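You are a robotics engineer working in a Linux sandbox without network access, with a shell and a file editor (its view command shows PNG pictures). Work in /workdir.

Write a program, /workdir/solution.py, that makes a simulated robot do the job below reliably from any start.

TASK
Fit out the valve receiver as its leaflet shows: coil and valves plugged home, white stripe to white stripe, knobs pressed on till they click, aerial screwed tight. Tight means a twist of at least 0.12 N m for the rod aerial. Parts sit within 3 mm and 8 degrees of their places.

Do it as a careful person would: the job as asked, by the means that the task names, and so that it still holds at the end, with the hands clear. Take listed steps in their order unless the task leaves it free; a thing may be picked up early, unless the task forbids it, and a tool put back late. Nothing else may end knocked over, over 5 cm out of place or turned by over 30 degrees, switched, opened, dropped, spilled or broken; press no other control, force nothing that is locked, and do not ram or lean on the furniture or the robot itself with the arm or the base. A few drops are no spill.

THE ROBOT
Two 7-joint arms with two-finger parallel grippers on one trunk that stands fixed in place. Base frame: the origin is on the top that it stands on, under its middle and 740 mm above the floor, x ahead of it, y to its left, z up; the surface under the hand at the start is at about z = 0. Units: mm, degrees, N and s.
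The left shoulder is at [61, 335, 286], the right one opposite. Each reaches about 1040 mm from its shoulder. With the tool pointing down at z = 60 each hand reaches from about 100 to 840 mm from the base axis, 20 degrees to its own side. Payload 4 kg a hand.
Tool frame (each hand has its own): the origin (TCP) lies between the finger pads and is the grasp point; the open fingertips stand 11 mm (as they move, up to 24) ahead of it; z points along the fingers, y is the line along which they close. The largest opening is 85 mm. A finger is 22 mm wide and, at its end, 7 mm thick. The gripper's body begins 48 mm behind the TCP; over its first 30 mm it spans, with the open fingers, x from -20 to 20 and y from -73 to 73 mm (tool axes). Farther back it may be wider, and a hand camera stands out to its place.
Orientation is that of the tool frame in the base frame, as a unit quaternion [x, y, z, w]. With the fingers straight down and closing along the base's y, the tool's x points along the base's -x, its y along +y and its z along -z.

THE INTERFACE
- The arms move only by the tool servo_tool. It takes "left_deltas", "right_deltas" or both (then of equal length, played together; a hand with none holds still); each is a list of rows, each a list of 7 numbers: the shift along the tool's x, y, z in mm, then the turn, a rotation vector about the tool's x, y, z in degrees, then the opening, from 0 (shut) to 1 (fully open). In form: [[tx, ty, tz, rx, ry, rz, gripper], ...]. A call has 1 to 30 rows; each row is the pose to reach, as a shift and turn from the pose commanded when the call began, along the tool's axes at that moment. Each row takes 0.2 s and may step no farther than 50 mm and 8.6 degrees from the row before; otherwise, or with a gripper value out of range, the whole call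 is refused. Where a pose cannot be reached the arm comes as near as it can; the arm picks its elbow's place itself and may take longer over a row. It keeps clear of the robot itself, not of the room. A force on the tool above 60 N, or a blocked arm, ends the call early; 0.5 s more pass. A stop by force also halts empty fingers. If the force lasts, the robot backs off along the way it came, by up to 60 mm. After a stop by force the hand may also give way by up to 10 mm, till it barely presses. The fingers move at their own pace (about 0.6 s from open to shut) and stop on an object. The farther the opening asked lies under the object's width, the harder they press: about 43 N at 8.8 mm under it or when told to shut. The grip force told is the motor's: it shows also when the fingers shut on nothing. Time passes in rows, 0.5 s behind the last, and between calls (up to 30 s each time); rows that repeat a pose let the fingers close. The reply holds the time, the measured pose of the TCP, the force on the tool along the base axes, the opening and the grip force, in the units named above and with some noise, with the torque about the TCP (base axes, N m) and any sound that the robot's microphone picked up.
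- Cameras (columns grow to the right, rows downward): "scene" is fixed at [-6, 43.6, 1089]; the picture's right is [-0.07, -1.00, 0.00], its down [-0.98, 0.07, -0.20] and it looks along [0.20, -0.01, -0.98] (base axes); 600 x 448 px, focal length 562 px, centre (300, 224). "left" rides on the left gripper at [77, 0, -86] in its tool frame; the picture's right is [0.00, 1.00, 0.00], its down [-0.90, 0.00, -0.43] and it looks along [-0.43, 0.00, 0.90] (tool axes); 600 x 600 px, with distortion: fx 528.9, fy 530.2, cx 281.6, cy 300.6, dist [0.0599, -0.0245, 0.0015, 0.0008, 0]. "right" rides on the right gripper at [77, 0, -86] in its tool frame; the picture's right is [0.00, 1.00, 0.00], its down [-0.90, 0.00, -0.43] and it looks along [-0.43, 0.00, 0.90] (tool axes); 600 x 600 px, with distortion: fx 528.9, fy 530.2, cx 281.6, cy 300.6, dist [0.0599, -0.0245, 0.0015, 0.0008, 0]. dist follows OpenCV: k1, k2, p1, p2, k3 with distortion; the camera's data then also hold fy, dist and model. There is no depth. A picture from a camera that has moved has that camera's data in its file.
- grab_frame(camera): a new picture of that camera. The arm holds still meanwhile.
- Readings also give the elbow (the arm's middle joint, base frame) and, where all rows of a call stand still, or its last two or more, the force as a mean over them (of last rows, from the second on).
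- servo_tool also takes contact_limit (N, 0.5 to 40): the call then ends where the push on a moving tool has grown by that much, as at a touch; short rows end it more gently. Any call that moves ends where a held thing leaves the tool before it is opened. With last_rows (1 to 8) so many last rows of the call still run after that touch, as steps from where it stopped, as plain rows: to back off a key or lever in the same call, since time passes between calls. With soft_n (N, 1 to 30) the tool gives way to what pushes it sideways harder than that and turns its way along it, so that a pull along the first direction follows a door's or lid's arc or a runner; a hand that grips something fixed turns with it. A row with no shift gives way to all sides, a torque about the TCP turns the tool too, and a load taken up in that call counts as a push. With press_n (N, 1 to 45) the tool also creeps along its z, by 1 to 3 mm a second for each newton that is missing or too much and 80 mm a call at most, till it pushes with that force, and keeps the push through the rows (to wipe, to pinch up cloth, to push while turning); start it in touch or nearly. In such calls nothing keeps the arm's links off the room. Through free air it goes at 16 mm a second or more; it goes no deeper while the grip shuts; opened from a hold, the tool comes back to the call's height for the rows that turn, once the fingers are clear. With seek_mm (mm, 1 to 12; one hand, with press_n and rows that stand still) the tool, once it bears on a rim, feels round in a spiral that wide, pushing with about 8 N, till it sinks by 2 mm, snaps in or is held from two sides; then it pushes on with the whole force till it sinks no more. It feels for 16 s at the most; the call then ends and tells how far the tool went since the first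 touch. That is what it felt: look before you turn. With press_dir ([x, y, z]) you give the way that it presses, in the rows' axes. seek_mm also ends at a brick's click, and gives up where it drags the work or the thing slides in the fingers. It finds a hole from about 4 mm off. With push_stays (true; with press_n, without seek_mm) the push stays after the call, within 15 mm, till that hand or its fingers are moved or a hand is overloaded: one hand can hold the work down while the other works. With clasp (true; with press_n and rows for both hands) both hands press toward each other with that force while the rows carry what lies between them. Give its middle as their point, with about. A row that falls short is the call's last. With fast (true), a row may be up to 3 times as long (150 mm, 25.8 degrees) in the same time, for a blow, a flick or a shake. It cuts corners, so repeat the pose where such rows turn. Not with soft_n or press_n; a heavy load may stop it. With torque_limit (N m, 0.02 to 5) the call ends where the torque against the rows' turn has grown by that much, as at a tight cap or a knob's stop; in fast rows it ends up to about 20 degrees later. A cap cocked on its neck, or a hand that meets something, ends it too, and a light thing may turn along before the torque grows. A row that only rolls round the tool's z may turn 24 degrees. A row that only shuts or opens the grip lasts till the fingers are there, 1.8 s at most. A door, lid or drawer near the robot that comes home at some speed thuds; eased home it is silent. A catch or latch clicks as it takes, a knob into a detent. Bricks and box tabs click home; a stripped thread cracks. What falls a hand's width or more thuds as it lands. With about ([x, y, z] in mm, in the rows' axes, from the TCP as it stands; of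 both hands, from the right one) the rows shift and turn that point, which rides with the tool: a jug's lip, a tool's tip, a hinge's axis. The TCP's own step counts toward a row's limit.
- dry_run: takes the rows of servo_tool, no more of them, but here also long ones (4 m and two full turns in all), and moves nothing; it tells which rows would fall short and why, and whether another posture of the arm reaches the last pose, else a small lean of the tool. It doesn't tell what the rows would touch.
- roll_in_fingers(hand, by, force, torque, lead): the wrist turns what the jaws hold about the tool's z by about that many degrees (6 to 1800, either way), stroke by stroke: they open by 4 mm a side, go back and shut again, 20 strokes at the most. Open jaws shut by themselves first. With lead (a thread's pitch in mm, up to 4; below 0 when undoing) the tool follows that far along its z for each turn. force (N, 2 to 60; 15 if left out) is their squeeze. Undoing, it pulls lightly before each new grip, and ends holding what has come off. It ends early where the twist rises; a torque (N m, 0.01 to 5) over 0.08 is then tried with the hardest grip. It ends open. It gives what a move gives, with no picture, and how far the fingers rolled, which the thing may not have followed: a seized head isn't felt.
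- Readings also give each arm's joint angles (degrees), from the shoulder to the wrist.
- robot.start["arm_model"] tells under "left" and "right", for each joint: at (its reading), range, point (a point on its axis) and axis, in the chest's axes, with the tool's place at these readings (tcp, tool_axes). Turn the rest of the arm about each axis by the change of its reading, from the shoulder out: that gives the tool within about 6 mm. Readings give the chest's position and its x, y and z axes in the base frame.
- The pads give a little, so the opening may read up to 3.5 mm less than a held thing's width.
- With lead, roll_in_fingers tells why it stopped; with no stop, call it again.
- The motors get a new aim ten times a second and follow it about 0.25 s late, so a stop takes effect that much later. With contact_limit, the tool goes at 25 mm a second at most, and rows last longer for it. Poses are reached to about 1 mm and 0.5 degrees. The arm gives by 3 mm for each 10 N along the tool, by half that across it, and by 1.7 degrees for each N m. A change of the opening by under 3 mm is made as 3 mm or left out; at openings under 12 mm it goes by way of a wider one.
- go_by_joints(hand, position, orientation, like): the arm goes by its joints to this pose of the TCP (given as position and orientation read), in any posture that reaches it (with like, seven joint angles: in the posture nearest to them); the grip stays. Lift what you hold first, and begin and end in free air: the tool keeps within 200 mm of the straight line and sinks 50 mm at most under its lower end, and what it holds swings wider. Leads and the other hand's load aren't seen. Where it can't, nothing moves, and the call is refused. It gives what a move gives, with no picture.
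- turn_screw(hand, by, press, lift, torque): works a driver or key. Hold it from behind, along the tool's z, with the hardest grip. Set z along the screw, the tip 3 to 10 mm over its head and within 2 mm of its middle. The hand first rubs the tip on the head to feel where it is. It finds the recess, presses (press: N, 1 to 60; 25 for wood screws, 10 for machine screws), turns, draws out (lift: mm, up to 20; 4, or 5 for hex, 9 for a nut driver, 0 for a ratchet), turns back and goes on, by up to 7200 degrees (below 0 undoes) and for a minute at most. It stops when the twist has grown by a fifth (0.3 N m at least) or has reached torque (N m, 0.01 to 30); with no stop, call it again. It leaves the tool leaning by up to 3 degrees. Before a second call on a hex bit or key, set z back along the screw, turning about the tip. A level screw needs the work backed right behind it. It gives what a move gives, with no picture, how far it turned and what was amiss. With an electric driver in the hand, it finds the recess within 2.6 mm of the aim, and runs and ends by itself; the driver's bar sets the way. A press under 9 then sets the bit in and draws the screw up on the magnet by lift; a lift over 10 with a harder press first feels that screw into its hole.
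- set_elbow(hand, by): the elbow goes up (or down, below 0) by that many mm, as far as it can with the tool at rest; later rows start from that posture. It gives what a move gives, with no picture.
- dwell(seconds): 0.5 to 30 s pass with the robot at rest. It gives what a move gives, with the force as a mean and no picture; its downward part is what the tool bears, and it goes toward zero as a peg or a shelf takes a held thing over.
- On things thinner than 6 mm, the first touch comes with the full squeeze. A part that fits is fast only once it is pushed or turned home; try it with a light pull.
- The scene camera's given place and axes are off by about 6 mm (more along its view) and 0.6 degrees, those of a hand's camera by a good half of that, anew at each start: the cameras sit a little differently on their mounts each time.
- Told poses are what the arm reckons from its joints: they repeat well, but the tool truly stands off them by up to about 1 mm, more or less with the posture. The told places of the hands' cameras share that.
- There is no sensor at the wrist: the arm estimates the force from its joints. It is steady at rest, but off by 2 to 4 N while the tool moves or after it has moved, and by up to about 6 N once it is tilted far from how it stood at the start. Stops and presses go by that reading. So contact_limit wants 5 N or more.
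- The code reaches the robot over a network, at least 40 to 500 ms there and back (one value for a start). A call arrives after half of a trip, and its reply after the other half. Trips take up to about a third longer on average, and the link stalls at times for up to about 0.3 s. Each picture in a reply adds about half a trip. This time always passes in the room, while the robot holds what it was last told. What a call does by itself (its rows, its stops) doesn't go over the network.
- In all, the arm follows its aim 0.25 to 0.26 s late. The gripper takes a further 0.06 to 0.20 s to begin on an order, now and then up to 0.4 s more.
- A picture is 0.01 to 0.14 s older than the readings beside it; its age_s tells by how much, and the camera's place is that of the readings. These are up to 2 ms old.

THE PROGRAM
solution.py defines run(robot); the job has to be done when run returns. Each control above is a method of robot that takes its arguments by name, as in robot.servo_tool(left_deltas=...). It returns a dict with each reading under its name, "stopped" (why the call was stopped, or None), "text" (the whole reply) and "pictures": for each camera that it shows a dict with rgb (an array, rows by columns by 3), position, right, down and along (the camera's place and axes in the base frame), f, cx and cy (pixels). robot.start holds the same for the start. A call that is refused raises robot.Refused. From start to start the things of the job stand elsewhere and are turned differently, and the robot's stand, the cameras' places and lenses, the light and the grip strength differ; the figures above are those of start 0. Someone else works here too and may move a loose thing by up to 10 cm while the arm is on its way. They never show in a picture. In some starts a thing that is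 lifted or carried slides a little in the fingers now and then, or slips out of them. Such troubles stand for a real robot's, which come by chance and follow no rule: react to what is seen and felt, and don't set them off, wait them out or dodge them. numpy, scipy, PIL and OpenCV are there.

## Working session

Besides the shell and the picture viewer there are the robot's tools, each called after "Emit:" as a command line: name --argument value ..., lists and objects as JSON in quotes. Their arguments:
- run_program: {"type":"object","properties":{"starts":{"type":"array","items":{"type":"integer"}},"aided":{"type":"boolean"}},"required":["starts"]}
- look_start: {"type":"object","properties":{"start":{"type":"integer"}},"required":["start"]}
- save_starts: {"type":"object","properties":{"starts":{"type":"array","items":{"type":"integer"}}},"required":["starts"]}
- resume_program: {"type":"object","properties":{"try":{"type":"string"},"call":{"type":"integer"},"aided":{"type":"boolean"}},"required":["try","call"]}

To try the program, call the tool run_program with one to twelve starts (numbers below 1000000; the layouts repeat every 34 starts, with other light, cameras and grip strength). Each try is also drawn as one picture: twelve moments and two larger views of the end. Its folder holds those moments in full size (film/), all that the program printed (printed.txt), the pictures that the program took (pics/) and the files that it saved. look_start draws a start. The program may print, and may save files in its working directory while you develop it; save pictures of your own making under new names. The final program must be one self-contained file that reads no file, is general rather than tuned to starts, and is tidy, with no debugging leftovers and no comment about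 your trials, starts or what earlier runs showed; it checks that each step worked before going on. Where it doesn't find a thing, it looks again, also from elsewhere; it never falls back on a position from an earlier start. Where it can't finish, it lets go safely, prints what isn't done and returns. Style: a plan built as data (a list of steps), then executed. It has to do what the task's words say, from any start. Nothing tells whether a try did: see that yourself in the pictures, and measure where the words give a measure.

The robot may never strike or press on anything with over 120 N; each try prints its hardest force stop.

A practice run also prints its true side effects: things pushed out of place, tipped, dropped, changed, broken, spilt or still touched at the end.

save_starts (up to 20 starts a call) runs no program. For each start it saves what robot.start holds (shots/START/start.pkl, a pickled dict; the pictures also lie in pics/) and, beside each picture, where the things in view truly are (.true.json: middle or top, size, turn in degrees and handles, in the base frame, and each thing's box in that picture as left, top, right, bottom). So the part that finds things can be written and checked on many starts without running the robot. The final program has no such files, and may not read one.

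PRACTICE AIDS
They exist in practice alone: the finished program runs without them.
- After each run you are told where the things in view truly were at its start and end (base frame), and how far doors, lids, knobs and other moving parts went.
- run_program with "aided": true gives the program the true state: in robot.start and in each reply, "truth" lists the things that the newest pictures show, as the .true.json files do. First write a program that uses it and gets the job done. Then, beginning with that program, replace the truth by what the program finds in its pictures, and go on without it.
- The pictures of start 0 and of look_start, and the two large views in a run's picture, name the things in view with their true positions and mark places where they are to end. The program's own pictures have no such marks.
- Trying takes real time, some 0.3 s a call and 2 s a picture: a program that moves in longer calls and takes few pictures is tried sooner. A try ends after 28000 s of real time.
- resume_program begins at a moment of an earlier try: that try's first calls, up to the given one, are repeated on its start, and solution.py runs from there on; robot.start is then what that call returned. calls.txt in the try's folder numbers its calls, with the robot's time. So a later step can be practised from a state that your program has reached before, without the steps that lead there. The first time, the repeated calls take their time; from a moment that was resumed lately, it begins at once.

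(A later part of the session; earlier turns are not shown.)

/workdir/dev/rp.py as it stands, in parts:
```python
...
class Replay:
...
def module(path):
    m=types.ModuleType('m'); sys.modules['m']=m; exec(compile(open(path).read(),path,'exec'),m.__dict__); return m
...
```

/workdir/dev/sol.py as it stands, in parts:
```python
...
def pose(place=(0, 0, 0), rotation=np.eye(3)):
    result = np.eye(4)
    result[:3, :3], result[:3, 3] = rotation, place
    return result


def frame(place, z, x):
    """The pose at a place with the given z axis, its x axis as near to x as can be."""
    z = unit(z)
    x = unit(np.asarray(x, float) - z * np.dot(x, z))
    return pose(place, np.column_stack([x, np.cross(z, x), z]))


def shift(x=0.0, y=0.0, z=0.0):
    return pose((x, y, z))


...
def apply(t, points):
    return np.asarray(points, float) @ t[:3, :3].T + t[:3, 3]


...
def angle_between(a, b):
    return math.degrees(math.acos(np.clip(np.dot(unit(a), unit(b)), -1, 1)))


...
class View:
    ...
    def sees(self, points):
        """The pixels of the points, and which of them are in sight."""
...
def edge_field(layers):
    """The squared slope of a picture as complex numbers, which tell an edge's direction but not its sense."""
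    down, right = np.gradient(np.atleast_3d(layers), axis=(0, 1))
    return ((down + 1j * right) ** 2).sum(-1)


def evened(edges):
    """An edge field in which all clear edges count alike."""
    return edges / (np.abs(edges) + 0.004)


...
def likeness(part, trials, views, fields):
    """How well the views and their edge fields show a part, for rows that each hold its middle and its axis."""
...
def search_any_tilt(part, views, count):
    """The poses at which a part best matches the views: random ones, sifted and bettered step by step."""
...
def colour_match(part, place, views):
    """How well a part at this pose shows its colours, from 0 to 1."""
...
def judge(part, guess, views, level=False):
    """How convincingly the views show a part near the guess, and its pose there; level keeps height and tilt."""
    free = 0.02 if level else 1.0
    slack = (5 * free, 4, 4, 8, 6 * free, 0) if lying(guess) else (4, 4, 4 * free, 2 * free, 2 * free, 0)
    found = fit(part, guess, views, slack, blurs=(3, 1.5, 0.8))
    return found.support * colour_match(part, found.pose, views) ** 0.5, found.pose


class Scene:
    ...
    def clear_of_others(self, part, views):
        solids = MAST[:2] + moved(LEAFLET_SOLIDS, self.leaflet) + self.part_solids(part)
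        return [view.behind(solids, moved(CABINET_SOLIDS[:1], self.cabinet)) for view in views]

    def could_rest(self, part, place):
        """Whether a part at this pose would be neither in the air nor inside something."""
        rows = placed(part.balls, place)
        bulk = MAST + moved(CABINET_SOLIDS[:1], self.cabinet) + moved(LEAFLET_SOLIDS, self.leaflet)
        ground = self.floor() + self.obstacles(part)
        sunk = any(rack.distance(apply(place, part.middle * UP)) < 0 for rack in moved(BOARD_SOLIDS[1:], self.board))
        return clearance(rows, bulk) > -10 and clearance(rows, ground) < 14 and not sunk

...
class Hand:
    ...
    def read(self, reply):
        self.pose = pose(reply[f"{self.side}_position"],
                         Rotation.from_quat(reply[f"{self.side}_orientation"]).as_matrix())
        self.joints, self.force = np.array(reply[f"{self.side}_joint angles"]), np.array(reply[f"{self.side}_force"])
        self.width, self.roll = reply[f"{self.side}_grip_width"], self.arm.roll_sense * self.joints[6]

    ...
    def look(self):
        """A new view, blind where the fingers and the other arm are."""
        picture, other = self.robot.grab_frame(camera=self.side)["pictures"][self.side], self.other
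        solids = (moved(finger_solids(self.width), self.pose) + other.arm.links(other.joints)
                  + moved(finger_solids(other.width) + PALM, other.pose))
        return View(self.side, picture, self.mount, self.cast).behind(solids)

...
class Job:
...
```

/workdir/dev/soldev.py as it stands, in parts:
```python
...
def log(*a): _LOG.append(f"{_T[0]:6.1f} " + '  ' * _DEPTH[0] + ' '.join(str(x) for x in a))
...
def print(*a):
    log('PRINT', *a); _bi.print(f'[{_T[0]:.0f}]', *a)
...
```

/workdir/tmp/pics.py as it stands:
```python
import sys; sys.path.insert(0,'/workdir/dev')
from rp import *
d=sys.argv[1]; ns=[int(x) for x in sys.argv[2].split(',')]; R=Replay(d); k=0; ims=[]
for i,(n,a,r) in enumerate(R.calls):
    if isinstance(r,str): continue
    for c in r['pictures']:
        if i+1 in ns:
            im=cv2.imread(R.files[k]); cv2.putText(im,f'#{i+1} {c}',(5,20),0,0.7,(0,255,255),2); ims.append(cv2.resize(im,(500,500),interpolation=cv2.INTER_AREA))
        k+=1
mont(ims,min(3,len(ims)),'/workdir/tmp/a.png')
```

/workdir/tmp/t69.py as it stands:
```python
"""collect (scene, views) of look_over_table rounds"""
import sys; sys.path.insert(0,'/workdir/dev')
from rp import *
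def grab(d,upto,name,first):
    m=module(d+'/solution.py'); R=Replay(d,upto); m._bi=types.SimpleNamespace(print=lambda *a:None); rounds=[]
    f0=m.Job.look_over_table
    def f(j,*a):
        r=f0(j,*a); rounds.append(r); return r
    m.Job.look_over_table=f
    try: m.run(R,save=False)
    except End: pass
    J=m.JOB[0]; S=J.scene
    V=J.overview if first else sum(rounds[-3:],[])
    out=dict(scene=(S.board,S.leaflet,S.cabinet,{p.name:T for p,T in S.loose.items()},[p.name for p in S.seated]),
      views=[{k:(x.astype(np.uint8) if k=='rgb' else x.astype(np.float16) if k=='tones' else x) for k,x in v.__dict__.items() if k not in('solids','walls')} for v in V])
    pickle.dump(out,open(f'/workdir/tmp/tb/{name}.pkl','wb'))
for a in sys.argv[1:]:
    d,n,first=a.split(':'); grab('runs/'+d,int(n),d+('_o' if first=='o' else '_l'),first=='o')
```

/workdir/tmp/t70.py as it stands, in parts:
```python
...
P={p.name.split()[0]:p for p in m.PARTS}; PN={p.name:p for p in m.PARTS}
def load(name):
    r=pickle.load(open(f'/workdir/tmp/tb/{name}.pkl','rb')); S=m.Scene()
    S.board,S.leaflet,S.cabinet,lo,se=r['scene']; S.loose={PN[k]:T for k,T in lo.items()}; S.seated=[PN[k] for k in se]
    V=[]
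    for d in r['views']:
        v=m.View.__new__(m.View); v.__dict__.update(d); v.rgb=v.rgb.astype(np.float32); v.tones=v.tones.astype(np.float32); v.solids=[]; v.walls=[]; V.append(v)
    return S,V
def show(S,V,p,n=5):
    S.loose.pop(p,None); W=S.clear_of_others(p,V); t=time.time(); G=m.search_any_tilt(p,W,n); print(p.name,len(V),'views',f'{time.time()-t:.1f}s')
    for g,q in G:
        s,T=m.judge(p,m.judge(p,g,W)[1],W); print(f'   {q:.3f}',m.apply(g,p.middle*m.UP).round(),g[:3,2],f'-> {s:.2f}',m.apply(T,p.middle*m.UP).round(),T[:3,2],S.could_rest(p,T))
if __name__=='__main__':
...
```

Emit:
run_program --starts '[102,107,108,109]' --aided true

```text
start 102: the program ran to its end; ended at 2647 s after 825 calls; force stops 0; side effects: none; picture: runs/040_start102/film.png
truly, at the start (base frame, mm): receiver cabinet middle [239.0, -116.0, 46.0], turned 170.0 degrees; green coil middle [420.0, -230.0, 25.0], turned 116.0 degrees; red valve middle [202.0, 335.0, 24.0], turned -22.0 degrees; gold valve middle [321.0, -365.0, 24.0], turned -178.0 degrees; silver valve middle [374.0, 271.0, 26.0], turned -101.0 degrees; clear valve middle [295.0, 285.0, 28.0], turned 54.0 degrees; small cream knob middle [454.0, 221.0, 19.0], turned 24.0 degrees; large orange knob middle [413.0, -357.0, 19.0], turned 14.0 degrees; rod aerial middle [231.0, -281.0, 88.0], turned 90.0 degrees; valve receiver leaflet middle [591.0, -51.0, 133.0], turned -89.0 degrees; beige work board middle [311.0, -36.0, 17.0], turned -90.0 degrees
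truly, at the end (base frame, mm): receiver cabinet middle [239.0, -116.0, 46.0], turned 170.0 degrees; green coil middle [354.0, -172.0, 119.0], turned 170.0 degrees; red valve middle [203.0, 335.0, 24.0], turned -22.0 degrees; gold valve middle [322.0, -365.0, 24.0], turned -176.0 degrees; silver valve middle [171.0, -138.0, 126.0], turned 170.0 degrees; clear valve middle [265.0, -23.0, 60.0], turned 89.0 degrees; small cream knob middle [454.0, 221.0, 19.0], turned 24.0 degrees; large orange knob middle [413.0, -357.0, 19.0], turned 14.0 degrees; rod aerial middle [231.0, -281.0, 88.0], turned 90.0 degrees; folded yellow t-shirt middle [67.0, -655.0, 31.0], turned -89.0 degrees; folded yellow t-shirt middle [70.0, -651.0, 10.0], turned -91.0 degrees
[169] x: leaned green coil [287.7 -18.7  52.4] [  8.6  45.8 -88.5]
[172] Trouble: the right arm finds no free way.
[274] Trouble: the green coil has shifted in the right hand.
[293] Trouble: the green coil has shifted in the right hand.
[313] Trouble: the green coil has shifted in the right hand.
[345] The right arm has touched something.
[346] The right arm has touched something.
[464] Trouble: the green coil has shifted in the right hand.
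[509] Trouble: the green coil has shifted in the right hand.
[554] Trouble: the green coil has shifted in the right hand.
[660] x: leaned silver valve [385.2 -40.8  65.1] [ -9.2 -49.1  86.6]
[778] Trouble: the right arm does not reach the place of the silver valve.
[849] Trouble: the silver valve has shifted in the left hand.
[959] x: leaned clear valve [266.7 -16.7  56.1] [  8.8  49.  -86.7]
[1106] Trouble: the clear valve is not where it was.
[1249] Trouble: the clear valve is not where it was.
[1394] Trouble: the clear valve is not where it was.
[1498] Trouble: there is no room to take hold of the clear valve.
[1667] Trouble: the clear valve is not where it was.
[1767] Trouble: there is no room to take hold of the clear valve.
[1941] Trouble: the clear valve is not where it was.
[2082] Trouble: the clear valve is not where it was.
[2242] Trouble: the clear valve is not where it was.
[2347] Trouble: there is no room to take hold of the clear valve.
[2472] Trouble: there is no room to take hold of the clear valve.
[2640] Trouble: the clear valve is not where it was.
[2647] Not done: x; x.
cpu 1073 t 2647

start 107: the program ran to its end; ended at 771 s after 258 calls; force stops 0; side effects: none; picture: runs/040_start107/film.png
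truly, at the start (base frame, mm): receiver cabinet middle [234.0, -64.0, 49.0], turned -95.0 degrees; green coil middle [250.0, -343.0, 25.0], turned -103.0 degrees; red valve middle [193.0, 283.0, 24.0], turned 126.0 degrees; gold valve middle [434.0, -314.0, 24.0], turned 129.0 degrees; silver valve middle [435.0, 20.0, 26.0], turned -97.0 degrees; clear valve middle [376.0, 286.0, 28.0], turned 73.0 degrees; small cream knob middle [277.0, 281.0, 19.0], turned 132.0 degrees; large orange knob middle [341.0, -349.0, 19.0], turned 49.0 degrees; rod aerial middle [231.0, -281.0, 88.0], turned 90.0 degrees; valve receiver leaflet middle [599.0, -44.0, 133.0], turned -90.0 degrees; beige work board middle [311.0, -36.0, 17.0], turned -90.0 degrees
truly, at the end (base frame, mm): receiver cabinet middle [233.0, -64.0, 49.0], turned -96.0 degrees; green coil middle [249.0, -346.0, 25.0], turned -105.0 degrees; red valve middle [273.0, -5.0, 124.0], turned -96.0 degrees; gold valve middle [434.0, -313.0, 24.0], turned 131.0 degrees; silver valve middle [435.0, 20.0, 26.0], turned -97.0 degrees; clear valve middle [255.0, -190.0, 133.0], turned -96.0 degrees; small cream knob middle [277.0, 281.0, 19.0], turned 132.0 degrees; large orange knob middle [341.0, -349.0, 19.0], turned 49.0 degrees; rod aerial middle [182.0, -183.0, 142.0], turned 173.0 degrees; folded yellow t-shirt middle [67.0, -655.0, 31.0], turned -89.0 degrees; folded yellow t-shirt middle [70.0, -651.0, 10.0], turned -91.0 degrees
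[153] x: leaned red valve [344.2 -61.7  50.8] [ 42.2  -3.7 -90.6]
[352] x: no leaning place
[475] x: no leaning place
[771] The receiver is fitted out.
cpu 71 t 771

start 108: the program ran to its end; ended at 1950 s after 473 calls; force stops 0; side effects: none; picture: runs/040_start108/film.png
truly, at the start (base frame, mm): receiver cabinet middle [283.0, -45.0, 49.0], turned -87.0 degrees; green coil middle [495.0, -163.0, 25.0], turned -62.0 degrees; red valve middle [197.0, 156.0, 24.0], turned -115.0 degrees; gold valve middle [500.0, -347.0, 24.0], turned -37.0 degrees; silver valve middle [395.0, 64.0, 26.0], turned 21.0 degrees; clear valve middle [519.0, 187.0, 28.0], turned 18.0 degrees; small cream knob middle [482.0, 237.0, 19.0], turned 2.0 degrees; large orange knob middle [298.0, -443.0, 19.0], turned -98.0 degrees; rod aerial middle [281.0, -331.0, 88.0], turned 90.0 degrees; beige work board middle [361.0, -86.0, 17.0], turned -90.0 degrees; valve receiver leaflet middle [644.0, -105.0, 133.0], turned -91.0 degrees
truly, at the end (base frame, mm): receiver cabinet middle [283.0, -45.0, 49.0], turned -87.0 degrees; green coil middle [495.0, -163.0, 25.0], turned -62.0 degrees; red valve middle [197.0, 156.0, 24.0], turned -115.0 degrees; gold valve middle [500.0, -347.0, 24.0], turned -37.0 degrees; silver valve middle [190.0, -101.0, 52.0], turned -177.0 degrees; clear valve middle [519.0, 187.0, 28.0], turned 18.0 degrees; small cream knob middle [482.0, 237.0, 19.0], turned 2.0 degrees; large orange knob middle [298.0, -443.0, 19.0], turned -98.0 degrees; rod aerial middle [281.0, -331.0, 88.0], turned 90.0 degrees; folded yellow t-shirt middle [117.0, -705.0, 31.0], turned -89.0 degrees; folded yellow t-shirt middle [120.0, -701.0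, 10.0], turned -91.0 degrees
[150] x: leaned silver valve [ 184.8 -100.    55.6] [-34.3  -1.6 -93.9]
[308] Trouble: the silver valve is not where it was.
[419] Trouble: there is no room to take hold of the silver valve.
[595] Trouble: the silver valve is not where it was.
[749] Trouble: the silver valve is not where it was.
[900] Trouble: there is no room to take hold of the silver valve.
[1062] Trouble: the silver valve is not where it was.
[1210] Trouble: the silver valve is not where it was.
[1314] Trouble: there is no room to take hold of the silver valve.
[1449] Trouble: there is no room to take hold of the silver valve.
[1633] Trouble: the silver valve is not where it was.
[1791] Trouble: the silver valve is not where it was.
[1939] Trouble: the silver valve is not where it was.
[1950] Not done: x; x; x; x; x; x.
cpu 1096 t 1950

start 109: the program ran to its end; ended at 1105 s after 425 calls; force stops 0; side effects: none; picture: runs/040_start109/film.png
truly, at the start (base frame, mm): receiver cabinet middle [285.0, 49.0, 49.0], turned 97.0 degrees; green coil middle [451.0, -275.0, 25.0], turned 129.0 degrees; red valve middle [198.0, 329.0, 24.0], turned 10.0 degrees; gold valve middle [479.0, -106.0, 24.0], turned 55.0 degrees; silver valve middle [468.0, 303.0, 26.0], turned -55.0 degrees; clear valve middle [398.0, 208.0, 28.0], turned -110.0 degrees; small cream knob middle [491.0, 212.0, 19.0], turned -36.0 degrees; large orange knob middle [395.0, -333.0, 19.0], turned 6.0 degrees; rod aerial middle [281.0, -231.0, 88.0], turned 90.0 degrees; beige work board middle [361.0, 14.0, 17.0], turned -90.0 degrees; valve receiver leaflet middle [643.0, 105.0, 133.0], turned -89.0 degrees
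truly, at the end (base frame, mm): receiver cabinet middle [285.0, 49.0, 49.0], turned 97.0 degrees; green coil middle [267.0, -78.0, 119.0], turned 97.0 degrees; red valve middle [199.0, 329.0, 24.0], turned 11.0 degrees; gold valve middle [251.0, 45.0, 124.0], turned 97.0 degrees; silver valve middle [468.0, 303.0, 26.0], turned -59.0 degrees; clear valve middle [236.0, 167.0, 133.0], turned 97.0 degrees; small cream knob middle [491.0, 212.0, 19.0], turned -36.0 degrees; large orange knob middle [395.0, -333.0, 19.0], turned 6.0 degrees; rod aerial middle [281.0, -231.0, 88.0], turned 90.0 degrees; folded yellow t-shirt middle [117.0, -605.0, 31.0], turned -89.0 degrees; folded yellow t-shirt middle [120.0, -601.0, 10.0], turned -91.0 degrees
[149] Trouble: the left arm finds no free way.
[160] Trouble: the left arm finds no free way.
[160] Trouble: the left arm finds no free way.
[160] Trouble: the left arm finds no free way.
[257] x: leaned clear valve [400.4  33.6  54.1] [ 61.    7.8 -78.8]
[484] Trouble: the clear valve has shifted in the right hand.
[530] Trouble: the clear valve has shifted in the right hand.
[576] Trouble: the clear valve has shifted in the right hand.
[692] x: leaned gold valve [ 348.4 -145.5   48.8] [  6.  -49.5 -86.7]
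[868] Trouble: the gold valve has shifted in the left hand.
[912] Trouble: the gold valve has shifted in the left hand.
[1009] x: no leaning place
[1105] The receiver is fitted out.
cpu 216 t 1105
```

```bash
cd /workdir; grep -h "find clear\|confirm clear\|choose_grasp\|TROUBLE" runs/040_start102/log.txt | awk '$1>959 && $1<1700' | cut -c1-150 | grep -v "False -" | head -30; echo; grep -h "find silver\|confirm silver\|choose_grasp\|TROUBLE" runs/040_start108/log.txt | awk '$1>150 && $1<950' | cut -c1-150 | grep -v "False -"| head -24; grep " pic " runs/040_start102/log.txt | awk '$1>959 && $1<1110 {printf "%s ", $2}'; echo;  grep " pic " runs/040_start108/log.txt | awk '$1>150 && $1<310 {printf "%s ", $2}'
```

```text
1066.8       find clear valve True 0.22 [263.5 -47.2 105.1] [ 12  32 -94]
1066.8       choose_grasp clear valve left cost 11  w 29/49 at [269.1 -31.9  99.3] lean 70 on part [13.4  1.2 11. ]
1106.3       confirm clear valve False 0.00 [263.5 -47.2 105.1] [ 12  32 -94]
1106.3       find clear valve False 0.00 [263.5 -47.2 105.1] [ 12  32 -94]
1106.3       TROUBLE the clear valve is not where it was
1209.0       find clear valve True 0.19 [ 389.2 -230.3   93. ] [-100    5    8]
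1209.0       choose_grasp clear valve right cost 12  w 29/49 at [ 378.9 -235.2  106.1] lean 24 on part [-12.2   5.5  11. ]
1248.9       confirm clear valve False 0.11 [ 389.2 -230.3   93. ] [-100    5    8]
1248.9       find clear valve False 0.11 [ 389.2 -230.3   93. ] [-100    5    8]
1248.9       confirm clear valve False 0.11 [ 389.2 -230.3   93. ] [-100    5    8]
1248.9       find clear valve False 0.11 [ 389.2 -230.3   93. ] [-100    5    8]
1248.9       TROUBLE the clear valve is not where it was
1348.1       find clear valve True 0.18 [278.5 -49.6 112.8] [ -7  34 -94]
1348.1       choose_grasp clear valve right cost 11  w 29/49 at [275.7 -34.7 109.7] lean 58 on part [12.7 -3.2  8.2]
1394.2       confirm clear valve False 0.17 [278.5 -49.6 112.8] [ -7  34 -94]
1394.2       confirm clear valve False 0.17 [278.5 -49.6 112.8] [ -7  34 -94]
1394.2       find clear valve False 0.17 [278.5 -49.6 112.8] [ -7  34 -94]
1394.2       TROUBLE the clear valve is not where it was
1497.8       find clear valve True 0.17 [ 662.  -253.5   22.5] [ -2  -4 100]
1497.8       TROUBLE there is no room to take hold of the clear valve
1627.3       find clear valve True 0.18 [ 389.  -230.1   94.1] [-100    5    7]
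1627.3       choose_grasp clear valve right cost 12  w 29/49 at [ 378.5 -235.   107. ] lean 24 on part [-12.2   5.5  11. ]
1667.2       confirm clear valve False 0.12 [ 389.  -230.1   94.1] [-100    5    7]
1667.2       find clear valve False 0.12 [ 389.  -230.1   94.1] [-100    5    7]
1667.2       confirm clear valve False 0.12 [ 389.  -230.1   94.1] [-100    5    7]
1667.2       find clear valve False 0.12 [ 389.  -230.1   94.1] [-100    5    7]
1667.2       TROUBLE the clear valve is not where it was

 263.5       find silver valve True 0.22 [213.4  97.5  80.8] [98 16 10]
 263.5       choose_grasp silver valve left cost 11  w 29/49 at [222.4  98.9 101.2] lean 5 on part [19.4  0.1 11. ]
 308.2       confirm silver valve False 0.17 [213.4  97.5  80.8] [98 16 10]
 308.2       confirm silver valve False 0.17 [213.4  97.5  80.8] [98 16 10]
 308.2       find silver valve False 0.17 [213.4  97.5  80.8] [98 16 10]
 308.2       TROUBLE the silver valve is not where it was
 418.9       find silver valve True 0.20 [725.7  96.3  22.9] [-100    6   -4]
 418.9       TROUBLE there is no room to take hold of the silver valve
 552.0       find silver valve True 0.18 [650.8 489.2  89.9] [100  -1   8]
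 552.0       choose_grasp silver valve left cost 43 (array([ -0.2, -28. ,   0. ]), True) w 0/0 at [671.4 480.9 128.4] lean 28 on part [-36.7  -8.1  23
 594.7       confirm silver valve False 0.06 [650.8 489.2  89.9] [100  -1   8]
 594.7       find silver valve False 0.06 [650.8 489.2  89.9] [100  -1   8]
 594.7       confirm silver valve False 0.06 [650.8 489.2  89.9] [100  -1   8]
 594.7       find silver valve False 0.06 [650.8 489.2  89.9] [100  -1   8]
 594.7       TROUBLE the silver valve is not where it was
 706.6       find silver valve True 0.20 [674.1 487.9  94. ] [-100    0    2]
 706.6       choose_grasp silver valve left cost 35 (array([ -0.1, -28. ,  -0. ]), True) w 0/0 at [622.3 480.1 133.7] lean 28 on part [-38.9   8.1  52
 749.2       confirm silver valve False 0.07 [674.1 487.9  94. ] [-100    0    2]
 749.2       find silver valve False 0.07 [674.1 487.9  94. ] [-100    0    2]
 749.2       confirm silver valve False 0.07 [674.1 487.9  94. ] [-100    0    2]
 749.2       find silver valve False 0.07 [674.1 487.9  94. ] [-100    0    2]
 749.2       TROUBLE the silver valve is not where it was
 862.0       find silver valve True 0.15 [341.5  91.6  85.2] [   4 -100   -8]
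 862.0       choose_grasp silver valve left cost 18  w 29/49 at [351.6  79.9  97.5] lean 36 on part [13.3 -9.6 11. ]
#406 #408 #410 #413 #415 #417 #419 #422 #424 #426 #428 #431 #437 #439 
#52 #54 #56 #59 #61 #63 #65 #68 #70 #72 #74 #77 #84 #86 
```

```bash
cd /workdir && tmp/L 040 102 168 350 220 | sed 's/J \[[^]]*\]//' | grep "find green\|confirm green\|choose_grasp\|TROUBLE\|check_hold\|leant\|> put\|'cl'\|inspect\| w [23][0-9]" | cut -c1-200 | grep -v "go_by" | head -50
```

```text
 168.7 #46 servo r [286.9 0.3 42.6]  F [0.9 0.1 1.8] w 30.7 37.3 tz 0.11 {'cl': 6.0}
 172.0 TROUBLE the right arm finds no free way
 204.6 find green coil True 0.34 [280.1 -31.2 19.7] [10 -2 99]
 204.6 choose_grasp green coil right cost 49 w 32/45 at [285.1 -32.4 69.6] lean 6 on part [0. 0. 50.2]
 228.6 confirm green coil True 0.39 [279.9 -33.4 23.6] [15 6 99]
 228.6 confirm green coil True 0.37 [278. -36.4 26.5] [20 12 97]
 228.6 choose_grasp green coil right cost 46 w 32/45 at [287.3 -32.3 75.5] lean 9 on part [-0.5 -2. 50.]
 233.5 confirm green coil True 0.38 [276.4 -38.8 21.8] [22 17 96]
 233.5 confirm green coil True 0.39 [275.1 -40.3 20.5] [22 17 96]
 233.5 choose_grasp green coil right cost 80 w 32/40 at [287.1 -33. 74.8] lean 11 on part [-0.5 -2. 56.]
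 240.9 #77 servo r [287.1 -32.9 74.4]  F [2.5 -2. -0.5] w 40.3 0.1 tz 0.05 {'cl': 8}
 241.9 #78 servo r [287.2 -32.7 74.4]  F [1.8 0.3 2.6] w 31.3 37.9 tz 0.11 
 243.4 #79 servo r [286.9 -33.1 100.2]  F [-0.7 -1.7 -2.5] w 31.3 37.6 tz -0.2 
 245.4 #80 servo r [287.2 -33.4 287.5]  F [-0.8 1.5 -0.3] w 31.3 38.1 tz -0.2 
 245.4 > inspect right
 273.6 check_hold right [5.5 -1.9 54.4] [-6.5 4.4 -99.7]
 273.6 TROUBLE the green coil has shifted in the right hand
 273.6 > inspect right
 293.1 check_hold right [17.8 -1.2 48.2] [-28.6 1.7 -95.8]
 293.1 TROUBLE the green coil has shifted in the right hand
 293.1 > inspect right
 312.8 check_hold right [33.1 -0. 38.9] [-65.4 -1.4 -75.6]
 312.8 TROUBLE the green coil has shifted in the right hand
 318.5 > put_down right
 337.1 #120 servo r [324.7 55.1 61.4]  F [-2.2 -1.2 -0.1] w 31.3 37.3 tz 0.16 
 340.9 #121 servo r [325.5 55. 35.7]  F [-0.6 -0.7 0.4] w 31.3 37.9 tz 0.21 {'cl': 5.0} STOP
 342.3 #122 servo r [324.9 55.1 34.7]  F [-0.7 1.1 -0.8] w 31.3 37.5 tz 0.28 {'cl': 5.0} STOP
 344.6 #124 servo r [369.9 54.9 74.9]  F [-1.8 -0.1 1.2] w 51.1 0.1 tz -0.04 the right forearm leant on something, up to 4 N
 346.4 #125 servo r [370.3 54.8 242.4]  F [-0.8 1.9 -0.6] w 51.1 0.0 tz 0.32 the right forearm leant on something, up to 6 N
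```

```bash
cd /workdir && python tmp/pics.py runs/040_start102 410,413,419 && cp tmp/a.png tmp/a1.png && python tmp/pics.py runs/040_start108 56,59,65 && python -c "
import cv2,numpy as np
cv2.imwrite('tmp/a.png',np.vstack([cv2.imread('tmp/a1.png'),cv2.imread('tmp/a.png')]))"; (python tmp/t69.py 040_start108:77:l; ) ; ls tmp/tb
```

```text
034_start84_l.pkl
038_start102_o.pkl
038_start103_o.pkl
038_start104_o.pkl
038_start105_o.pkl
038_start106_o.pkl
038_start107_o.pkl
038_start108_o.pkl
038_start109_l.pkl
038_start109_o.pkl
038_start110_o.pkl
038_start111_o.pkl
038_start112_o.pkl
038_start113_o.pkl
040_start108_l.pkl
```

View /workdir/tmp/a.png

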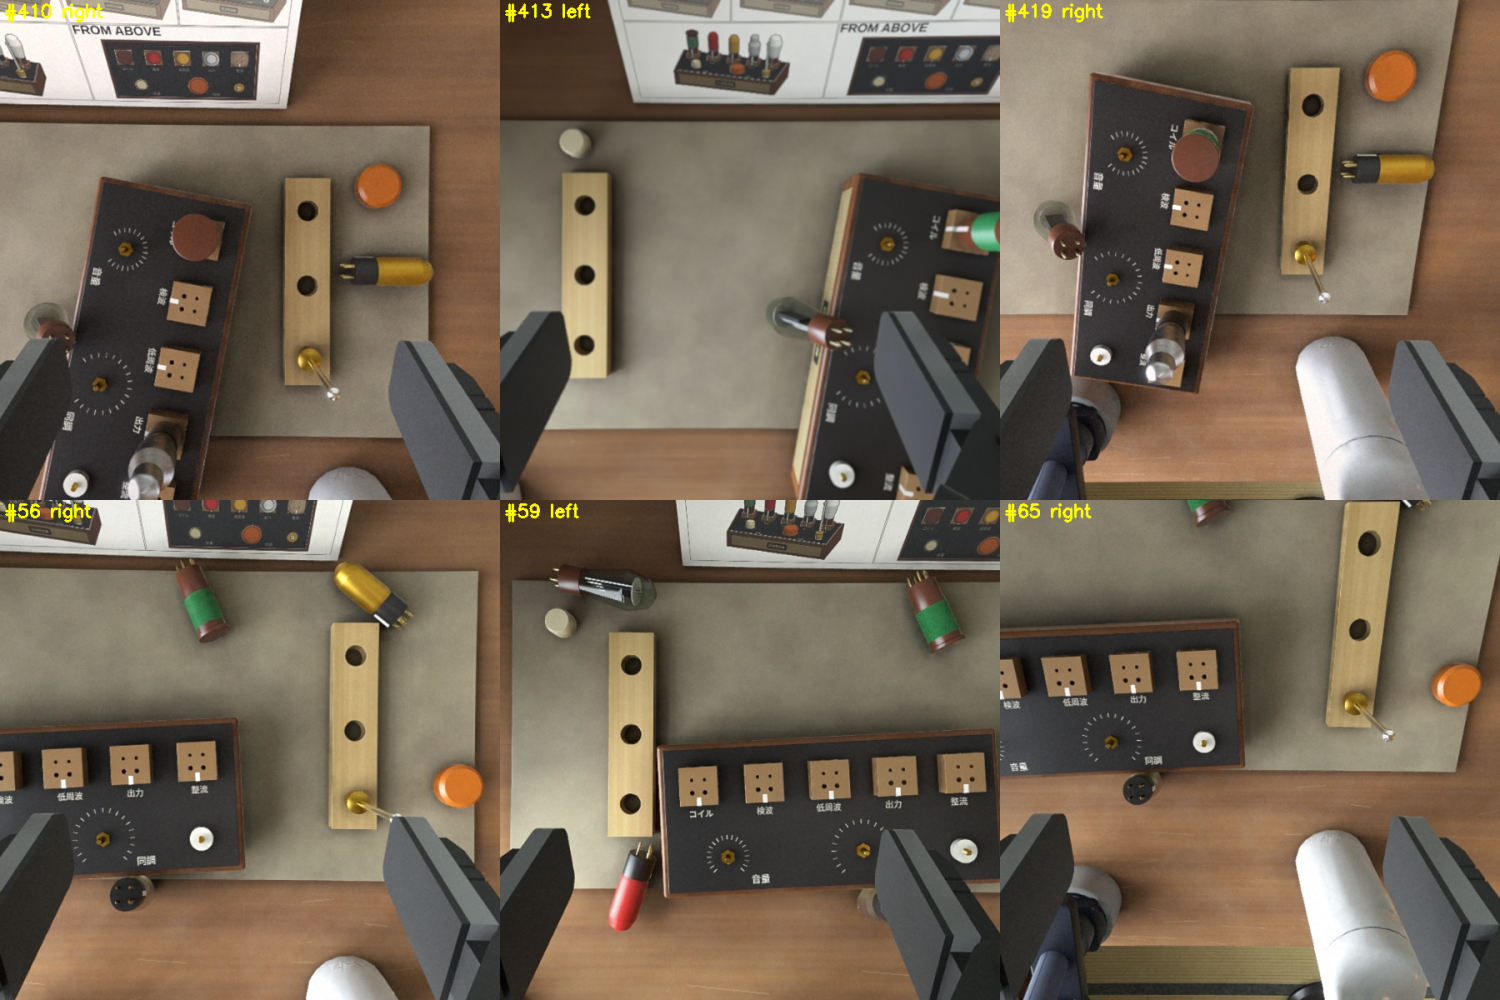

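```bash
cd /workdir && cat > tmp/t73.py <<'EOF'
"""build a view set straight from a run's record: run name calls(comma) seated(comma)"""
import sys; sys.path.insert(0,'/workdir/dev')
from rp import *
import re
m=module('/workdir/dev/sol.py')
def build(d,name,ns,seated):
    R=Replay('/workdir/runs/'+d); r=pickle.load(open(R.d+'/rec.pkl','rb')); J=m.Job(R); V=[]
    casts=[np.float32([*map(float,l.split()[-2:]),0]) for l in open(R.d+'/log.txt') if 'colour_cast' in l]
    for h,mt,c in zip(J.hands,r['mounts'],casts): h.mount,h.cast=mt,c
    k=0
    for i,(n,a,q) in enumerate(R.calls):
        if isinstance(q,str): continue
        if i+1 in ns: R.n,R.k=i,k; V.append(getattr(J,a['camera']).look())
        elif 'left_position' in q:
            for h in J.hands: h.read(q)
        k+=len(q['pictures'])
    pickle.dump(dict(scene=(*r['scene'],[p.name for p in m.PARTS if p.name.split()[0] in seated]),
      views=[{k:(x.astype(np.uint8) if k=='rgb' else x.astype(np.float16) if k=='tones' else x) for k,x in v.__dict__.items() if k not in('solids','walls')} for v in V]),open(f'/workdir/tmp/tb/{name}.pkl','wb'))
def survey(d,t0,n):
    L=[l.split() for l in open(f'/workdir/runs/{d}/log.txt') if ' pic ' in l]
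    return [int(l[1][1:]) for l in L if float(l[0])>t0][:n]
if __name__=='__main__':
    build('040_start102','c102',survey('040_start102',959,12),['green','silver'])
    build('040_start102','g102',survey('040_start102',172,4),[])
    build('040_start108','s108',survey('040_start108',151,12),[])
    build('040_start107','r107',survey('040_start107',154,4),[])
    build('040_start109','c109',survey('040_start109',258,4),[])
    build('040_start109','g109',survey('040_start109',693,4),['clear'])
EOF
python tmp/t73.py; cat > tmp/t74.py <<'EOF'
from t70 import *
C=[('c102','clear',(265,-21,55),(8,45,-89)),('g102','green',(287,-22,48),(8,45,-89)),('s108','silver',(188,-101,47),(-34,-2,-94)),('r107','red',(343,-62,48),(42,-4,-90)),('c109','clear',(400,34,53),(61,8,-79)),('g109','gold',(348,-145,47),(6,-50,-87))]
for name,p,c,a in C:
    S,V=load(name); p=P[p]; S.loose.pop(p,None); W=S.clear_of_others(p,V); T=m.frame(c,a,m.UP)@m.shift(z=-p.middle)
    for _ in range(3): s,T=m.judge(p,T,W)
    F=[gaussian_filter(m.evened(m.edge_field(v.tones)),2) for v in W]; c=m.apply(T,p.middle*m.UP)
    print(name,f'TRUE judge {s:.2f} colour {m.colour_match(p,T,W):.2f} like {m.likeness(p,np.r_[c,T[:3,2]][None],W,F)[0]:.2f}',c.round(),T[:3,2],S.could_rest(p,T),[round(m.angle_between(v.pose[:3,3]-c,-T[:3,2])) for v in W if v.sees(c[None])[1][0]])
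    for g in m.search_any_tilt(p,W,4):
        c=m.apply(g,p.middle*m.UP); s,T=m.judge(p,m.judge(p,g,W)[1],W); print(f'   {m.likeness(p,np.r_[c,g[:3,2]][None],W,F)[0]:.2f}',c.round(),g[:3,2],f'-> {s:.2f}',m.apply(T,p.middle*m.UP).round(),T[:3,2],S.could_rest(p,T))
EOF
cd tmp && python t74.py
```

```text
c102 TRUE judge 0.34 colour 0.50 like 0.25 [265. -21.  56.] [ 0.08  0.49 -0.87] True [41, 22, 43]
   0.38 [331. 165.  23.] [-0.99 -0.1   0.11] -> 0.11 [329. 165.  25.] [-1.   -0.1   0.01] True
   0.37 [309. 165.  18.] [-1.   -0.07  0.02] -> 0.12 [309. 165.  25.] [-1.   -0.1   0.02] True
   0.37 [353. 165.  20.] [-1.   -0.08  0.06] -> 0.12 [355. 164.  22.] [-0.99 -0.06  0.15] True
   0.36 [292. 165.  20.] [-0.98 -0.09  0.15] -> 0.11 [289. 164.  22.] [-0.99 -0.06  0.14] True
g102 TRUE judge 0.31 colour 0.31 like 0.23 [287. -21.  51.] [ 0.05  0.48 -0.88] True [11, 38]
   0.38 [291.  -9.  39.] [-0.02 -0.26  0.97] -> 0.20 [290.  -7.  31.] [ 0.01 -0.27  0.96] True
   0.34 [287. -16.  19.] [ 0.04  0.33 -0.94] -> 0.23 [286. -16.  27.] [-0.    0.23 -0.97] True
   0.32 [286. -19.  -4.] [-0.16 -0.36 -0.92] -> 0.28 [285. -23.  -3.] [-0.21 -0.45 -0.87] True
   0.32 [291.  -1.  13.] [ 0.05 -0.27  0.96] -> 0.12 [289.  -2.   9.] [ 0.04 -0.3   0.95] True
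s108 TRUE judge 0.26 colour 0.18 like 0.29 [190. -99.  49.] [-0.28  0.05 -0.96] True [10, 12, 20]
   0.45 [277. 107.  77.] [ 0.99  0.15 -0.08] -> 0.21 [278. 107.  80.] [ 0.98  0.18 -0.07] False
   0.43 [298. 109.  78.] [-0.99 -0.04  0.12] -> 0.24 [300. 110.  71.] [-0.98 -0.14  0.15] False
   0.42 [350. -75.  83.] [ 0.   -1.    0.01] -> 0.16 [351. -76.  80.] [ 0.05 -0.99 -0.1 ] False
   0.38 [346.  -7.  79.] [-0.09  1.   -0.01] -> 0.16 [346.  -9.  75.] [-0.09  0.96 -0.27] False
r107 TRUE judge 0.46 colour 0.46 like 0.35 [341. -61.  49.] [ 0.5  -0.04 -0.87] True [35, 31]
   0.54 [348. -62.  34.] [ 0.42 -0.03 -0.91] -> 0.32 [351. -62.  30.] [ 0.45 -0.02 -0.89] True
   0.41 [343. -62.  53.] [ 0.37  0.01 -0.93] -> 0.46 [341. -61.  49.] [ 0.5  -0.04 -0.87] True
   0.33 [345. -52.  81.] [ 0.2  -0.17 -0.97] -> 0.20 [344. -55.  71.] [ 0.3  -0.14 -0.94] False
   0.31 [346. -51.  11.] [ 0.36 -0.48  0.8 ] -> 0.23 [339. -48.  10.] [ 0.55 -0.51  0.66] True
c109 TRUE judge 0.45 colour 0.66 like 0.18 [399.  32.  52.] [ 0.66  0.11 -0.75] True [35]
   0.36 [ 399. -273.   21.] [-0.99 -0.08 -0.09] -> 0.22 [ 395. -274.   21.] [-0.99 -0.1  -0.03] True
   0.31 [ 398. -280.   40.] [-0.85 -0.25  0.47] -> 0.18 [ 396. -280.   36.] [-0.9  -0.27  0.33] True
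   0.29 [508. -86.  63.] [ 0.28 -0.12 -0.95] -> 0.10 [509. -85.  53.] [ 0.22 -0.1  -0.97] True
   0.29 [501. -79.  79.] [-0.42  0.5   0.75] -> 0.10 [500. -77.  70.] [-0.47  0.55  0.69] True
g109 TRUE judge 0.27 colour 0.25 like 0.28 [ 348. -143.   45.] [ 0.05 -0.53 -0.85] True [39, 9]
   0.38 [ 350. -141.    2.] [ 0.03 -0.1  -0.99] -> 0.22 [ 350. -148.    7.] [ 0.06 -0.22 -0.97] True
   0.37 [ 349. -143.   23.] [ 0.04 -0.19 -0.98] -> 0.24 [ 349. -146.   23.] [ 0.05 -0.33 -0.94] True
   0.34 [ 349. -145.   53.] [-0.02 -0.27  0.96] -> 0.16 [ 349. -143.   55.] [ 0.   -0.34  0.94] True
   0.33 [ 351. -141.  -34.] [ 0.04 -0.43 -0.9 ] -> 0.26 [ 353. -142.  -36.] [ 0.03 -0.42 -0.91] True
```

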